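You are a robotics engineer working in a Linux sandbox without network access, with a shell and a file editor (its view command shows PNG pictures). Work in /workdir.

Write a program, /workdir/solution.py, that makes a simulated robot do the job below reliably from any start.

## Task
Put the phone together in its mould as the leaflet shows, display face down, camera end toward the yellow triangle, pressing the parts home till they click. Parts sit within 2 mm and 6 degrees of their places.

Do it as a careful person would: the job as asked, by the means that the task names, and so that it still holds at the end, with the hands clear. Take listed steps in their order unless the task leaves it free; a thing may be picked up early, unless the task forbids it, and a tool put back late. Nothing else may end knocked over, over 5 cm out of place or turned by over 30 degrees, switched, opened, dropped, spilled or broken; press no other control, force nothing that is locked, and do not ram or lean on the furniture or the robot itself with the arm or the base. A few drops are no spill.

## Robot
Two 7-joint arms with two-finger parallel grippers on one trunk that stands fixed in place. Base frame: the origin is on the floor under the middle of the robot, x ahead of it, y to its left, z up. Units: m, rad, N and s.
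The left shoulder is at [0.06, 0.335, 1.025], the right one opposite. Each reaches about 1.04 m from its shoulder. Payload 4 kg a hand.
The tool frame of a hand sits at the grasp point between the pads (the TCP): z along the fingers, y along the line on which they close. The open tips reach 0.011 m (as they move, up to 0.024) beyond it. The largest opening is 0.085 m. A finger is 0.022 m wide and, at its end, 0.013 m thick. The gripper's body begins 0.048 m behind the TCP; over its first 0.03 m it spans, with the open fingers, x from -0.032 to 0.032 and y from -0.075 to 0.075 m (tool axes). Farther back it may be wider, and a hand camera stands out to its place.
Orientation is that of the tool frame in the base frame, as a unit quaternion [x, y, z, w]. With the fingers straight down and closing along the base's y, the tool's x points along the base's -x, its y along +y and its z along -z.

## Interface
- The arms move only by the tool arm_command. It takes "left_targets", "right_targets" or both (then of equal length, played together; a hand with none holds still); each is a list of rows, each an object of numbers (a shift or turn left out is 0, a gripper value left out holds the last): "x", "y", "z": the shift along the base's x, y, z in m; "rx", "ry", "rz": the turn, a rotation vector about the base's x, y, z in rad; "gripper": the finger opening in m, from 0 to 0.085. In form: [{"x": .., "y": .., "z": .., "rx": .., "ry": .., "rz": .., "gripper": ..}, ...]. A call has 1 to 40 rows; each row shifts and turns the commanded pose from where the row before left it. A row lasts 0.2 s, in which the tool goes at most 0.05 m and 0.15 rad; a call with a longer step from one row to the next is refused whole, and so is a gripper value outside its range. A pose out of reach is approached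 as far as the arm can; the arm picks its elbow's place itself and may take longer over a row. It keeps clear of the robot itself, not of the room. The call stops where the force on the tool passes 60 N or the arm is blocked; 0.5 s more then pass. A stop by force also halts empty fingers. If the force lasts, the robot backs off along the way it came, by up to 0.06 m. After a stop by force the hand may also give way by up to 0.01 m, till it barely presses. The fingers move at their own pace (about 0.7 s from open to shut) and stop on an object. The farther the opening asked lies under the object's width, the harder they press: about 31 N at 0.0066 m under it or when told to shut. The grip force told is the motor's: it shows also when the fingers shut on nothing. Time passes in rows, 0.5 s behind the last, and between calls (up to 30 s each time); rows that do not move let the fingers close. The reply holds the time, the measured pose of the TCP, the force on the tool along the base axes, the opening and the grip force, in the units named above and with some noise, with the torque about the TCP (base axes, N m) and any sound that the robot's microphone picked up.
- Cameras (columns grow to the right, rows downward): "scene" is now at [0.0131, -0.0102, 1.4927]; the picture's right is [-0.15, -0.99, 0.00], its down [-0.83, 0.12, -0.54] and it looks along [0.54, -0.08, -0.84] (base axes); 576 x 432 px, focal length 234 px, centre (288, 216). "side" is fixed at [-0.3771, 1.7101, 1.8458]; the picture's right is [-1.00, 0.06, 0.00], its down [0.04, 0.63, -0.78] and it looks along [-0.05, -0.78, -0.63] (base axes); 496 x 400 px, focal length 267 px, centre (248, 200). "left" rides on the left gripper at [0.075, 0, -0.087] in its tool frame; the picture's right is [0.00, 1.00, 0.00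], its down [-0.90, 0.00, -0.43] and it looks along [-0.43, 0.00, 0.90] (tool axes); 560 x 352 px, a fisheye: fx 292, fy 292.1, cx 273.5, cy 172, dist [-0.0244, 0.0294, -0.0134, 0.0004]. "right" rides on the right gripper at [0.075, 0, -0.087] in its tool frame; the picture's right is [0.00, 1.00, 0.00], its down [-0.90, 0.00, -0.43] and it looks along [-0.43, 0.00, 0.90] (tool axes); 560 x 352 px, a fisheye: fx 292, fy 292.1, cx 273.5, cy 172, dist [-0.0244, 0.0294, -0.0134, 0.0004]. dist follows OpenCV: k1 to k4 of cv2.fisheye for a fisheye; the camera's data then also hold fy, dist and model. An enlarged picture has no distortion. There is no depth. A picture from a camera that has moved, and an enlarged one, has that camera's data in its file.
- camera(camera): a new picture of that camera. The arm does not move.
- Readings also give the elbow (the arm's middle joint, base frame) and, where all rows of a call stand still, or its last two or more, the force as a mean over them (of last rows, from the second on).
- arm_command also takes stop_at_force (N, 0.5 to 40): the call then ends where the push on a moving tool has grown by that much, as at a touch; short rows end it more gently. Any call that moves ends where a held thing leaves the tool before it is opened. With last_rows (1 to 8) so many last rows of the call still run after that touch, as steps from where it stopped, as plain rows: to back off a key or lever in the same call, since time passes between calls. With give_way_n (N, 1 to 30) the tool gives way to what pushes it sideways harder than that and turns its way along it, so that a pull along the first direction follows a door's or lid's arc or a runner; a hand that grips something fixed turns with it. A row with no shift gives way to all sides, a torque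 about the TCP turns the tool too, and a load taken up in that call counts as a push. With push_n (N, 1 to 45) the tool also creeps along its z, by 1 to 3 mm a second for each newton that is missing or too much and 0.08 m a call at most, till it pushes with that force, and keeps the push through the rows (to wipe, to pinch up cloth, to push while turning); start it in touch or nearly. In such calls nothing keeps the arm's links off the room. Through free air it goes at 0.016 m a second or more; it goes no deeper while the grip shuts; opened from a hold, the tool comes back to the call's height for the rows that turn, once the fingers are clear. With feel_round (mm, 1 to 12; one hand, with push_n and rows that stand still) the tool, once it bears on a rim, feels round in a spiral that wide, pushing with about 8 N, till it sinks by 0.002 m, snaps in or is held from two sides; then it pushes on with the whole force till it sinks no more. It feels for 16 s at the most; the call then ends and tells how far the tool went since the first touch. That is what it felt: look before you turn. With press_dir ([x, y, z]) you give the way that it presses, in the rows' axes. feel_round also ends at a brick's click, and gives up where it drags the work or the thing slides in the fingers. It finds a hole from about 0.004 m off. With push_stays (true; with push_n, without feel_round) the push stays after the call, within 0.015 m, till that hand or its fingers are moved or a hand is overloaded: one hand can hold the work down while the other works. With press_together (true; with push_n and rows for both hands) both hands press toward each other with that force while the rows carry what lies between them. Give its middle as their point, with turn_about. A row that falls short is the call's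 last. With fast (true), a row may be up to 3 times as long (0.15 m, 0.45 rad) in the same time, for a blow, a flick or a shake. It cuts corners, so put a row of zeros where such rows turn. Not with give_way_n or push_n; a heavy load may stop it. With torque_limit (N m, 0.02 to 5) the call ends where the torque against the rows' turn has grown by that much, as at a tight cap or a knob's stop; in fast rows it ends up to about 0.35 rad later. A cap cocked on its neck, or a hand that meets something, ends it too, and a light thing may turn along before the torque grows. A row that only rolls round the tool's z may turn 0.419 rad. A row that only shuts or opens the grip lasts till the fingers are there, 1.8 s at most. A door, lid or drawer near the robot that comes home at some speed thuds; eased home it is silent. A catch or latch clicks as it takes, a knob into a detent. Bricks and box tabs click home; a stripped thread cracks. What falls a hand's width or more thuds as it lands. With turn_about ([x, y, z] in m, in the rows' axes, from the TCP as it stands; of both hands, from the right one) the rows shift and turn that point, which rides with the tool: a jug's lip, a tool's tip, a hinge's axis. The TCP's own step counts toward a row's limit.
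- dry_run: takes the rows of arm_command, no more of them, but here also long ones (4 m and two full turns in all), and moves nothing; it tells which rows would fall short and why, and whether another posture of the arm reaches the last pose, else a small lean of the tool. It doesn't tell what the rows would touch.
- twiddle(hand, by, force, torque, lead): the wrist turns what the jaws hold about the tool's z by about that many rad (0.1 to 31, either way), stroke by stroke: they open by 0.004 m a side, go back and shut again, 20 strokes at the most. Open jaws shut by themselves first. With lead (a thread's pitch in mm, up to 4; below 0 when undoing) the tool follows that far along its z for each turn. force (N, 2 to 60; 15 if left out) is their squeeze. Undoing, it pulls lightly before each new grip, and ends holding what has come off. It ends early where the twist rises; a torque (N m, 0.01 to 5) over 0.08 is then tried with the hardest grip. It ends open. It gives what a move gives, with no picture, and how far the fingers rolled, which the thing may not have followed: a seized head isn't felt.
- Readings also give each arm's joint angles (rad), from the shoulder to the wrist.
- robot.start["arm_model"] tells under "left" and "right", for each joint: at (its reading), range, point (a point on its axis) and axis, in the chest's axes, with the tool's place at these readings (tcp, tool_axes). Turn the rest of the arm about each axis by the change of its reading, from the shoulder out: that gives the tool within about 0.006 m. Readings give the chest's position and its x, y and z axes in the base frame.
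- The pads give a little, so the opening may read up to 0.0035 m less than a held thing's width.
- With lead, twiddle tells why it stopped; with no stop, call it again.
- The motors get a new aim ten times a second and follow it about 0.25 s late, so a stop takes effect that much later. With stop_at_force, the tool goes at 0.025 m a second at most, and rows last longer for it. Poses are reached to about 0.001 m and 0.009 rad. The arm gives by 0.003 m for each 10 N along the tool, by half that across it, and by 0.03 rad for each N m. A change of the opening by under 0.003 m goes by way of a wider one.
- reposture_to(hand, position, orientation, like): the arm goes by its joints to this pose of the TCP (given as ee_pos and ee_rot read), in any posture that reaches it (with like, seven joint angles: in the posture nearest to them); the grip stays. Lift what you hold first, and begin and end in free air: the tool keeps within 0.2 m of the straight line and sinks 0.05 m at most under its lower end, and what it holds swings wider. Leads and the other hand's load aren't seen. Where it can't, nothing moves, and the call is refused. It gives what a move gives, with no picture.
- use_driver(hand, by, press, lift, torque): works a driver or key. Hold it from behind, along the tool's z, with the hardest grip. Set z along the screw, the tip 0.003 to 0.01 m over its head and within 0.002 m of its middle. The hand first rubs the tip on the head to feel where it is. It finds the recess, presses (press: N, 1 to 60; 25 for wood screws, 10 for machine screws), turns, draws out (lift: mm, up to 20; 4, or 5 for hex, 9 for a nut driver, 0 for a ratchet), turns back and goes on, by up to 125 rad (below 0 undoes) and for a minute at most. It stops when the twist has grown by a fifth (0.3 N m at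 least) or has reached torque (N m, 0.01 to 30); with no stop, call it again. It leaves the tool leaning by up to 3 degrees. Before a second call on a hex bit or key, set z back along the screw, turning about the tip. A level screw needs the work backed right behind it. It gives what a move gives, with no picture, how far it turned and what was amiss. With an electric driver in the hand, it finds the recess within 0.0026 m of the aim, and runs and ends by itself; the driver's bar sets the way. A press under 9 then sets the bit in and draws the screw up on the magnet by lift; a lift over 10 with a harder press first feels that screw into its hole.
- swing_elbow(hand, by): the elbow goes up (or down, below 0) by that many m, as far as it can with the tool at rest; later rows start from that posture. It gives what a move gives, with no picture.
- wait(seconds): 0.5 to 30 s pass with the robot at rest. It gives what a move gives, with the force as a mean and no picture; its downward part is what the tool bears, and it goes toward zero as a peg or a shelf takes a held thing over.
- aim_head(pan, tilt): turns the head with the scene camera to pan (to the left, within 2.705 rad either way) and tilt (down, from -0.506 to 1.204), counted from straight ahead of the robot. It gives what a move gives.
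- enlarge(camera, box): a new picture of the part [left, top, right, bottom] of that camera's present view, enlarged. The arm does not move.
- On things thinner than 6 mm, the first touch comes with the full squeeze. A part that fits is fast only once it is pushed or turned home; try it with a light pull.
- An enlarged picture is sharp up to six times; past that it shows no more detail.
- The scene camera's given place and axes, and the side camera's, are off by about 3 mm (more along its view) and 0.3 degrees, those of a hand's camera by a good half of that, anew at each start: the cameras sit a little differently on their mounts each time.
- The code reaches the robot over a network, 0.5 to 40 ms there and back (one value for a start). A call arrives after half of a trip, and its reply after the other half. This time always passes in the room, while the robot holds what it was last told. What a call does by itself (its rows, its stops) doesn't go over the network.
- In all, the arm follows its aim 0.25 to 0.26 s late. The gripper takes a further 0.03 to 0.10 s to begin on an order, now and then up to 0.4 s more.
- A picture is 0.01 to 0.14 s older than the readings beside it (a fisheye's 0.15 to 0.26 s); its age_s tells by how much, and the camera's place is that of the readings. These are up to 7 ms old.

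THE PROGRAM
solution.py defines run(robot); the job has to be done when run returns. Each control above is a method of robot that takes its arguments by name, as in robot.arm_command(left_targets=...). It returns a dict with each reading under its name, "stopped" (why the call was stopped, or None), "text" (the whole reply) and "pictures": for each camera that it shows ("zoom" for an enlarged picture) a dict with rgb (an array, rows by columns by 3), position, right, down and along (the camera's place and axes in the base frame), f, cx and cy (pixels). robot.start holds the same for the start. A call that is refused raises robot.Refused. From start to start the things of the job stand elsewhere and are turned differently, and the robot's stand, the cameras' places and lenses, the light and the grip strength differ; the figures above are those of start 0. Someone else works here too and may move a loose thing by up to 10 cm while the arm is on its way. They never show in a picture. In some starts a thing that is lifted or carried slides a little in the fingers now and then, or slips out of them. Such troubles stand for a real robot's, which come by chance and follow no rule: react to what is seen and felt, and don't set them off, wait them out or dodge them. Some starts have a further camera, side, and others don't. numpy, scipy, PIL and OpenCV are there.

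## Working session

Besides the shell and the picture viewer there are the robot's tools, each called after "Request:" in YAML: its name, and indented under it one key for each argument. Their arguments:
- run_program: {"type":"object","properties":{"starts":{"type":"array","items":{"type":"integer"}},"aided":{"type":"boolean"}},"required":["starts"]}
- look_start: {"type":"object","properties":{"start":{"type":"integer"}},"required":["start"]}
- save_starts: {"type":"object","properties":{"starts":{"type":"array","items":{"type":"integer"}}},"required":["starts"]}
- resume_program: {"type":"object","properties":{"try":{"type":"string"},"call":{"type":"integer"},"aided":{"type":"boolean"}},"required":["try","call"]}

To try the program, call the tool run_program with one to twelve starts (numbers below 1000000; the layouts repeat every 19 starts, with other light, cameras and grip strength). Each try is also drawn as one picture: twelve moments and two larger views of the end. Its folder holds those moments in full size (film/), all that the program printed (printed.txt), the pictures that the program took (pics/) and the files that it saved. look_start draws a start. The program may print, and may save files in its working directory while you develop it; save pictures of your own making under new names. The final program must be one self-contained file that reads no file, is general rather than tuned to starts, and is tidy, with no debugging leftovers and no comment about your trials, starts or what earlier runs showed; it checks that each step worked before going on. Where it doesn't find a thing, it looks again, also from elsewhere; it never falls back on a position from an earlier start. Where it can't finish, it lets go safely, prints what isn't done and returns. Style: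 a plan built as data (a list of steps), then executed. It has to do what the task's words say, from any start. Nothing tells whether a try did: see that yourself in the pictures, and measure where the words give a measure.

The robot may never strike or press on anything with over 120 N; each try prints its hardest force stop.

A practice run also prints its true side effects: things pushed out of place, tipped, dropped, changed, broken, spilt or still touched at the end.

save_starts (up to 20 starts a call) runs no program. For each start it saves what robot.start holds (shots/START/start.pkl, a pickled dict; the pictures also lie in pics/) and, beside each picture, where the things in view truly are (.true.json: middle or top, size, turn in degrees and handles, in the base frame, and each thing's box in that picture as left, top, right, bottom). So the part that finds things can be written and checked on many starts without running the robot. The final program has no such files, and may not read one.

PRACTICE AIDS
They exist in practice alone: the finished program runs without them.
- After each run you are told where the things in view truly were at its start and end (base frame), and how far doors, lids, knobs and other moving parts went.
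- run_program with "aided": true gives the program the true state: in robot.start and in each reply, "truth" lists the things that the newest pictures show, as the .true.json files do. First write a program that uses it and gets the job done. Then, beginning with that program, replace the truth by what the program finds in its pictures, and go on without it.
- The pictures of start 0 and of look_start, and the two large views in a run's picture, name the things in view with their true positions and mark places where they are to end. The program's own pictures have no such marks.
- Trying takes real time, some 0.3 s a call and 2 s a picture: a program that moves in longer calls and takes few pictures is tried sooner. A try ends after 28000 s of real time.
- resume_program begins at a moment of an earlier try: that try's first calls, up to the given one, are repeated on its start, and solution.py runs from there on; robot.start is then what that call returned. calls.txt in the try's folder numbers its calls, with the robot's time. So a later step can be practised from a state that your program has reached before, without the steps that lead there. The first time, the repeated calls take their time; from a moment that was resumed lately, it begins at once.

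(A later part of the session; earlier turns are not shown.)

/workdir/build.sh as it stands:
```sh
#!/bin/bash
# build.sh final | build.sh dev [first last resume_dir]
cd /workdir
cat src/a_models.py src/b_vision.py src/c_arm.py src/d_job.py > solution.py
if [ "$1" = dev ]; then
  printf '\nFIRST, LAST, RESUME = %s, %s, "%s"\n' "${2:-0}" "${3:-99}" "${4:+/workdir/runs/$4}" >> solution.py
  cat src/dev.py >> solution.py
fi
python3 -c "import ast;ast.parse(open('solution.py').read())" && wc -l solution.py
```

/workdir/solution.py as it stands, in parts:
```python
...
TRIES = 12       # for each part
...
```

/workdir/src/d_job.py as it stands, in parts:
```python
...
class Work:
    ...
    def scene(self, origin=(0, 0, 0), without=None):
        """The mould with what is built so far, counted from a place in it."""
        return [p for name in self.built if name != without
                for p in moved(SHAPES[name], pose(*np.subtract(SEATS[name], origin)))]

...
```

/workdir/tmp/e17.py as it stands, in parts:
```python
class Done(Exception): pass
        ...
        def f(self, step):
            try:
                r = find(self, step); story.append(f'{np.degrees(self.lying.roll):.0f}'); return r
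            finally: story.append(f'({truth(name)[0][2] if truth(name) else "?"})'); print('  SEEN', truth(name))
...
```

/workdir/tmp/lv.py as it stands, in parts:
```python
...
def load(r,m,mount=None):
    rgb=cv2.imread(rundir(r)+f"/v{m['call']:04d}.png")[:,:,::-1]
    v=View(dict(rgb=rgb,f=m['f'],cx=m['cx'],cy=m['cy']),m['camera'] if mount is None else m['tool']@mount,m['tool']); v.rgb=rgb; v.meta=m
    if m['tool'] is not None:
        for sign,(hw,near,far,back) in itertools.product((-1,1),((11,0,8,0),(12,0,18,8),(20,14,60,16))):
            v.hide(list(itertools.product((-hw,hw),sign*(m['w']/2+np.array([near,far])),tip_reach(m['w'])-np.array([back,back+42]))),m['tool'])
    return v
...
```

```bash
cd /workdir && grep -h -m3 "route" runs/051_start3[1256]/log.txt | cut -c1-200; grep -h -A4 "route" runs/051_start36/log.txt | grep -E "route|^ *\[ *-?[0-9]+\. " | cut -c1-160 | head -50; python3 - <<'EOF'
import json,glob
for s in range(19):
    fs=glob.glob(f'/workdir/shots/{s}/pics/*scene.true.json')
    if not fs: continue
    T=json.load(open(fs[0]))
    T=T if isinstance(T,list) else T.get('things',T)
    print(s,[(t['name'],t.get('centre') or t.get('top'),t.get('size'),t.get('yaw')) for t in T if any(k in t['name'] for k in ('mould','table','bench'))])
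EOF
```

```text
    route [-193.15  -63.93] [[-14. -40.]] [0. 0.]
    route [-102.36  -56.42] [] [-0.34  0.34]
    route [197.08 -21.38] [[170.  14.]
    route [-207.67  -38.42] [[-29. -42.]] [-0. -0.]
    route [-121.13  -53.61] [[-53. -30.]] [-0.45  0.78]
    route [202.36 -43.55] [[170.  16.]
    route [-205.52  -31.42] [] [-0.  0.]
    route [-116.62  -28.82] [] [0.13 0.16]
    route [-220.83  -79.55] [[-209.  -69.]
    route [-129.14  -80.13] [[-99. -69.]] [-0.07  0.43]
    route [207.04 -46.9 ] [[182.   3.]
    route [-220.83  -79.55] [[-209.  -69.]
 [ -41.  -57.]] [0. 0.]
    route [-129.14  -80.13] [[-99. -69.]] [-0.07  0.43]
    route [207.04 -46.9 ] [[182.   3.]
 [158.  39.]] [14.33 56.24]
    route [205.18 -93.94] [[168.  38.]] [ 0.1  55.78]
    route [-217.43   31.35] [[-135.  -33.]] [ 0.77 37.41]
    route [224.77  69.41] [[187.  50.]] [-4.5  40.14]
    route [168.83  72.3 ] [[126.  38.]] [-18.45  38.28]
    route [-128.81   29.6 ] [] [15.91 40.38]
    route [209.3   1.8] [[154.  38.]
 [ 70.  38.]] [ 22.03 -43.31]
    route [108.68  73.5 ] [[78. 50.]] [  6.24 -50.49]
    route [114.6  138.19] [] [-13.04 -50.48]
    route [170.37 136.17] [[66. 26.]] [  5.66 -55.16]
    route [-216.55  105.41] [[-171.   27.]] [-0.78 -6.75]
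    route [-126.73  102.94] [] [ 9.52 -7.5 ]
    route [116.97 -46.61] [] [-0.61  0.45]
    route [230.4  134.17] [] [-12.68  39.28]
0 []
1 []
2 []
3 []
4 []
5 []
6 []
7 []
8 []
9 []
10 []
11 []
12 []
13 []
14 []
15 []
16 []
17 []
18 []
```

```bash
cd /workdir && ls shots/0/pics | head; python3 - <<'EOF'
import json,glob
import numpy as np
for s in range(19):
    fs=glob.glob(f'/workdir/shots/{s}/pics/*scene*true.json')
    if not fs: continue
    T=json.load(open(fs[0]))
    if s==0: print(type(T), [t['name'] for t in (T if isinstance(T,list) else list(T.values())[0])])
    T=T if isinstance(T,list) else list(T.values())[0]
    print(s,[(t['name'],t.get('centre') or t.get('top'),t.get('yaw')) for t in T if any(k in t['name'] for k in ('jig','fixture','mould','table','bench','board')) and 'parts' in t['name'] or 'display' in t['name']])
EOF
cat tmp/layouts.pkl | head -c 0; python3 -c "
import pickle;L=pickle.load(open('/workdir/tmp/layouts.pkl','rb'));print(type(L));print(L if len(str(L))<2500 else str(L)[:2500])"
```

```text
000_left.json
000_left.png
000_left.true.json
000_right.json
000_right.png
000_right.true.json
000_scene.json
000_scene.png
000_scene.true.json
000_side.json
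<class 'dict'>
{0: (array([[ 6.12323400e-17,  1.00000000e+00,  0.00000000e+00,
         5.07253709e+02],
       [-1.00000000e+00,  6.12323400e-17,  0.00000000e+00,
        -1.27462912e+01],
       [ 0.00000000e+00,  0.00000000e+00,  1.00000000e+00,
         7.58000000e+02],
       [ 0.00000000e+00,  0.00000000e+00,  0.00000000e+00,
         1.00000000e+00]]), {'cleaned display': {'name': 'cleaned display', 'centre': [0.438, 0.174, 0.754], 'size': [0.06, 0.128, 0.002], 'yaw': -89.0, 'tilt': 0, 'foot_top_z': [0.753, 0.755], 'box': [256, -20, 319, 93]}, 'earpiece': {'name': 'earpiece', 'centre': [0.421, -0.223, 0.755], 'size': [0.015, 0.01, 0.004], 'yaw': -89.0, 'tilt': 0, 'foot_top_z': [0.753, 0.757], 'box': [9, 56, 20, 67]}, 'selfie camera': {'name': 'selfie camera', 'centre': [0.469, -0.222, 0.755], 'size': [0.01, 0.01, 0.005], 'yaw': -89.0, 'tilt': 0, 'foot_top_z': [0.753, 0.758], 'box': [15, 87, 23, 97]}, 'vibration motor': {'name': 'vibration motor', 'centre': [0.517, -0.221, 0.755], 'size': [0.009, 0.009, 0.004], 'yaw': -89.0, 'tilt': 0, 'foot_top_z': [0.753, 0.757], 'box': [22, 119, 28, 125]}, 'middle frame': {'name': 'middle frame', 'centre': [0.439, 0.084, 0.755], 'size': [0.06, 0.128, 0.003], 'yaw': -89.0, 'tilt': 0, 'foot_top_z': [0.753, 0.756], 'box': [166, -19, 238, 96]}, 'main board': {'name': 'main board', 'centre': [0.548, 0.175, 0.754], 'size': [0.054, 0.025, 0.002], 'yaw': -89.0, 'tilt': 0, 'foot_top_z': [0.753, 0.755], 'box': [263, 119, 310, 140]}, 'board cover': {'name': 'board cover', 'centre': [0.549, 0.085, 0.754], 'size': [0.023, 0.016, 0.003], 'yaw': -89.0, 'tilt': 0, 'foot_top_z': [0.753, 0.756], 'box': [200, 125, 221, 139]}, 'small battery': {'name': 'small battery', 'centre': [0.622, 0.176, 0.755], 'size': [0.044, 0.06, 0.005], 'yaw': -89.0, 'tilt':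 0, 'foot_top_z': [0.753, 0.757], 'box': [268, 164, 303, 207]}, 'link cable': {'name': 'link cable', 'centre': [0.623, 0.086, 0.755], 'size': [0.011, 0.075, 0.003], 'yaw': -89.0, 'tilt': 0, 'foot_top_z': [0.753, 0.756], 'box': [208, 159, 223, 212]}, 'phone back': {'name': 'phone back', 'centre': [0.463, -0.132, 0.756], 'size': [0.06, 0.128, 0.007], 'yaw': -89.0, 'tilt': 0, 'foot_top_z': [0.753, 0.76], 'box': [23, 21, 95, 129]}, 'charging board': {'name': 'charging board', 'centre': [0.583, -0.116, 0.755], 'size': [0.017, 0.022, 0.004], 'yaw': -89.0, 'tilt': 0, 'foot_top_z': [0.753, 0.757], 'box': [75, 152, 88, 167]}, 'main camera': {'name': 'main camera', 'centre': [0.584, -0.174, 0.755], 'size': [0.0Traceback (most recent call last):
  File "<stdin>", line 7, in <module>
TypeError: 'float' object is not iterable
```

```bash
cd /workdir && python3 - <<'EOF'
import pickle,numpy as np
L=pickle.load(open('/workdir/tmp/layouts.pkl','rb'))
for s,(M,T) in L.items():
    I=np.linalg.inv(M); f=lambda n:(I@np.append(np.multiply(T[n]['centre'],1000),1))[:2].round() if n in T else None
    print(s,M[:2,3].round(),round(np.degrees(np.arctan2(M[1,0],M[0,0]))),'display',f('cleaned display'),'frame',f('middle frame'),'batt',f('small battery'),'back',f('phone back'))
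EOF
cat shots/0/pics/000_scene.true.json | head -c 1500
```

```text
0 [507. -13.] -90 display [-187.  -69.] frame [-97. -68.] batt [-189.  115.] back [119. -44.]
1 [558. -14.] -91 display [-194.  -43.] frame [-105.  -46.] batt [-188.  141.] back [122. -51.]
2 [555. -14.] -90 display [-209.  -47.] frame [-119.  -43.] batt [-217.  137.] back [119. -34.]
3 [506. -59.] -90 display [-195.  -81.] frame [-105.  -82.] batt [-193.  103.] back [113. -33.]
4 [ 505. -115.] -89 display [-194.  -56.] frame [-105.  -64.] batt [-180.  128.] back [110. -40.]
5 [546. -69.] -90 display [-214.  -51.] frame [-125.  -60.] batt [-197.  132.] back [112. -61.]
6 [504.  86.] -89 display [-213.  -67.] frame [-123.  -69.] batt [-209.  117.] back [115. -45.]
7 [508.  80.] -90 display [-195.  -65.] frame [-105.  -70.] batt [-185.  119.] back [ 98. -82.]
8 [504.  36.] -88 display [-206.  -59.] frame [-116.  -64.] batt [-195.  125.] back [103. -64.]
9 [566. -62.] -90 display [-203.  -40.] frame [-113.  -45.] batt [-194.  144.] back [113. -37.]
10 [550.  34.] -90 display [-200.  -57.] frame [-110.  -62.] batt [-190.  127.] back [117. -35.]
11 [506.  38.] -90 display [-213.  -57.] frame [-123.  -62.] batt [-204.  126.] back [101. -43.]
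12 [605. -72.] -90 display [-200.  -63.] frame [-110.  -56.] batt [-213.  121.] back [102. -34.]
13 [455. -60.] -91 display [-204.  -42.] frame [-115.  -56.] batt [-173.  140.] back [117. -41.]
14 [503.  35.] -90 display [-211.  -58.] frame [-121.  -59.] batt [-209.  126.] back [ 97. -31.]
15 [606. -60.] -91 display [-188.  -29.] frame [-99. -34.] batt [-181.  154.] back [131. -78.]
16 [561.  37.] -91 display [-203.  -41.] frame [-113.  -39.] batt [-210.  142.] back [101. -37.]
17 [458.  90.] -90 display [-214.  -83.] frame [-124.  -84.] batt [-210.  101.] back [124. -48.]
18 [500.  37.] -91 display [-203.  -56.] frame [-115.  -69.] batt [-179.  126.] back [125. -50.]
{"time_s": 0.0, "things": [{"name": "cleaned display", "centre": [0.438, 0.174, 0.754], "size": [0.06, 0.128, 0.002], "yaw": -89.0, "tilt": 0, "foot_top_z": [0.753, 0.755], "box": [211, 220, 228, 253]}, {"name": "earpiece", "centre": [0.421, -0.223, 0.755], "size": [0.015, 0.01, 0.004], "yaw": -89.0, "tilt": 0, "foot_top_z": [0.753, 0.757]}, {"name": "selfie camera", "centre": [0.469, -0.222, 0.755], "size": [0.01, 0.01, 0.005], "yaw": -89.0, "tilt": 0, "foot_top_z": [0.753, 0.758]}, {"name": "vibration motor", "centre": [0.517, -0.221, 0.755], "size": [0.009, 0.009, 0.004], "yaw": -89.0, "tilt": 0, "foot_top_z": [0.753, 0.757]}, {"name": "middle frame", "centre": [0.439, 0.084, 0.755], "size": [0.06, 0.128, 0.003], "yaw": -89.0, "tilt": 0, "foot_top_z": [0.753, 0.756], "box": [236, 216, 254, 249]}, {"name": "main board", "centre": [0.548, 0.175, 0.754], "size": [0.054, 0.025, 0.002], "yaw": -89.0, "tilt": 0, "foot_top_z": [0.753, 0.755], "box": [212, 207, 226, 214]}, {"name": "board cover", "centre": [0.549, 0.085, 0.754], "size": [0.023, 0.016, 0.003], "yaw": -89.0, "tilt": 0, "foot_top_z": [0.753, 0.756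]}, {"name": "small battery", "centre": [0.622, 0.176, 0.755], "size": [0.044, 0.06, 0.005], "yaw": -89.0, "tilt": 0, "foot_top_z": [0.753, 0.757], "box": [213, 189, 225, 202]}, {"name": "link cable", "centre": [0.623, 0.086, 0.755], "size": [0.011, 0.075, 0.003], "yaw": -89.0, "tilt": 0, "foot_top_z": [0.753, 0.756], "box": [240, 185, 244, 200]}, {"name": "phone back", "cen
```

```bash
cd /workdir && ./build.sh final && python3 tmp/lint.py; awk 'length>120' src/[a-d]_*.py; ./build.sh dev && cat tmp/e17.py >> solution.py && cat >> solution.py <<'EOF'
BUILD = (0, 1); TRIES = 6
CASES = [[('display',-60,-45,24,0,0),('display',-42,-25,24,0.03,0),('display',-140,-62,24,0,0),('display',-100,-55,24,0.02,0)],
         [('middle frame',-62,-19,24,-0.04,0),('middle frame',-68,-25,24,0,0),('middle frame',-50,-15,24,0.03,0),('middle frame',-80,-30,24,0,0)]]
EOF
cp -r src tmp/src_v12
```

```text
1679 solution.py
unused top []
View unused methods []
Trouble unused methods []
Hand unused methods []
Step unused methods []
Relief unused methods []
Work unused methods []
unread attrs set()
1825 solution.py
```

Request:
run_program:
  starts: [0,16]
  aided: true

```text
start 0: the program ran to its end; ended at 1193 s after 765 calls; force stops 0; side effects: none; picture: runs/053_start0/film.png
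truly, at the start (base frame, m): cleaned display middle [0.438, 0.174, 0.754], turned -89.0 degrees; earpiece middle [0.421, -0.223, 0.755], turned -89.0 degrees; selfie camera middle [0.469, -0.222, 0.755], turned -89.0 degrees; vibration motor middle [0.517, -0.221, 0.755], turned -89.0 degrees; middle frame middle [0.439, 0.084, 0.755], turned -89.0 degrees; main board middle [0.548, 0.175, 0.754], turned -89.0 degrees; board cover middle [0.549, 0.085, 0.754], turned -89.0 degrees; small battery middle [0.622, 0.176, 0.755], turned -89.0 degrees; link cable middle [0.623, 0.086, 0.755], turned -89.0 degrees; phone back middle [0.463, -0.132, 0.756], turned -89.0 degrees; charging board middle [0.583, -0.116, 0.755], turned -89.0 degrees; main camera middle [0.584, -0.174, 0.755], turned -89.0 degrees; wide camera middle [0.585, -0.232, 0.755], turned -89.0 degrees; loudspeaker middle [0.647, -0.115, 0.755], turned -89.0 degrees; port cover middle [0.648, -0.173, 0.755], turned -89.0 degrees; lens cover middle [0.649, -0.231, 0.754], turned -89.0 degrees
truly, at the end (base frame, m): cleaned display middle [0.473, 0.026, 0.761], turned -89.0 degrees; earpiece middle [0.421, -0.223, 0.755], turned -89.0 degrees; selfie camera middle [0.469, -0.222, 0.755], turned -89.0 degrees; vibration motor middle [0.517, -0.221, 0.755], turned -89.0 degrees; middle frame middle [0.439, 0.085, 0.755], turned -88.0 degrees; main board middle [0.548, 0.175, 0.754], turned -89.0 degrees; board cover middle [0.549, 0.085, 0.754], turned -89.0 degrees; small battery middle [0.622, 0.176, 0.755], turned -89.0 degrees; link cable middle [0.623, 0.086, 0.755], turned -89.0 degrees; phone back middle [0.463, -0.132, 0.756], turned -89.0 degrees; charging board middle [0.583, -0.116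, 0.755], turned -89.0 degrees; main camera middle [0.584, -0.174, 0.755], turned -89.0 degrees; wide camera middle [0.585, -0.232, 0.755], turned -89.0 degrees; loudspeaker middle [0.647, -0.115, 0.755], turned -89.0 degrees; port cover middle [0.648, -0.173, 0.755], turned -89.0 degrees; lens cover middle [0.649, -0.231, 0.754], turned -89.0 degrees
display: the views of it do not agree
display: it is not where it was seen
display: it is not where it was seen
display: it is not where it was seen
display: it is not where it was seen
R display FAILED the display was not found 295 0 (17) (18)
display: it is not where it was seen
display: the views of it do not agree
display: it is not where it was seen
display: it is not where it was seen
display: it is not where it was seen
display: it is not where it was seen
display: its edges do not fit the pictures
display: it is not where it was seen
display: it is not where it was seen
display: it is not where it was seen
display: it is not where it was seen
T display the display was not found
display: it is not where it was seen
display: the views of it do not agree
display: it is not where it was seen
display: it is not where it was seen
display: it is not where it was seen
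display: it is not where it was seen
display: its edges do not fit the pictures
display: it is not where it was seen
display: it is not where it was seen
display: it is not where it was seen
display: the views of it do not agree
T display the display was not found
== sabotage display

start 16: the program ran to its end; ended at 980 s after 715 calls; force stops 0; side effects: none; picture: runs/053_start16/film.png
truly, at the start (base frame, m): cleaned display middle [0.524, 0.241, 0.754], turned -89.0 degrees; earpiece middle [0.474, -0.151, 0.755], turned -92.0 degrees; selfie camera middle [0.522, -0.153, 0.755], turned -92.0 degrees; vibration motor middle [0.57, -0.155, 0.755], turned -92.0 degrees; middle frame middle [0.525, 0.151, 0.755], turned -89.0 degrees; main board middle [0.634, 0.243, 0.754], turned -89.0 degrees; board cover middle [0.635, 0.153, 0.754], turned -89.0 degrees; small battery middle [0.708, 0.244, 0.755], turned -89.0 degrees; link cable middle [0.709, 0.154, 0.755], turned -89.0 degrees; phone back middle [0.522, -0.063, 0.756], turned -92.0 degrees; charging board middle [0.642, -0.055, 0.755], turned -92.0 degrees; main camera middle [0.64, -0.113, 0.755], turned -92.0 degrees; wide camera middle [0.638, -0.171, 0.755], turned -92.0 degrees; loudspeaker middle [0.706, -0.058, 0.755], turned -92.0 degrees; port cover middle [0.704, -0.116, 0.755], turned -92.0 degrees; lens cover middle [0.702, -0.173, 0.754], turned -92.0 degrees
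truly, at the end (base frame, m): cleaned display middle [0.555, 0.035, 0.759], turned -90.0 degrees; earpiece middle [0.474, -0.151, 0.755], turned -92.0 degrees; selfie camera middle [0.522, -0.153, 0.755], turned -92.0 degrees; vibration motor middle [0.57, -0.155, 0.755], turned -92.0 degrees; middle frame middle [0.526, 0.151, 0.755], turned -89.0 degrees; main board middle [0.634, 0.243, 0.754], turned -89.0 degrees; board cover middle [0.635, 0.153, 0.754], turned -89.0 degrees; small battery middle [0.708, 0.244, 0.755], turned -89.0 degrees; link cable middle [0.709, 0.154, 0.755], turned -89.0 degrees; phone back middle [0.522, -0.063, 0.756], turned -92.0 degrees; charging board middle [0.642, -0.055, 0.755], turned -92.0 degrees; main camera middle [0.64, -0.113, 0.755], turned -92.0 degrees; wide camera middle [0.638, -0.171, 0.755], turned -92.0 degrees; loudspeaker middle [0.706, -0.058, 0.755], turned -92.0 degrees; port cover middle [0.704, -0.116, 0.755], turned -92.0 degrees; lens cover middle [0.702, -0.173, 0.754], turned -92.0 degrees
middle frame: the fingers met something on the way down
middle frame: the fingers met something on the way down
R middle frame OK 143 0 (19) 0 (19) 0 (19) 0 (19) 0 (0)
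middle frame: the fingers met something on the way down
middle frame: the fingers met something on the way down
middle frame: the fingers met something on the way down
R middle frame OK 166 0 (3) 0 (3) 0 (3) 0 (3) 0 (6)
R middle frame OK 67 0 (18) 0 (0)
R middle frame OK 99 0 (15) 0 (15) 0 (0)
== done middle frame calls 99 real 220s
```

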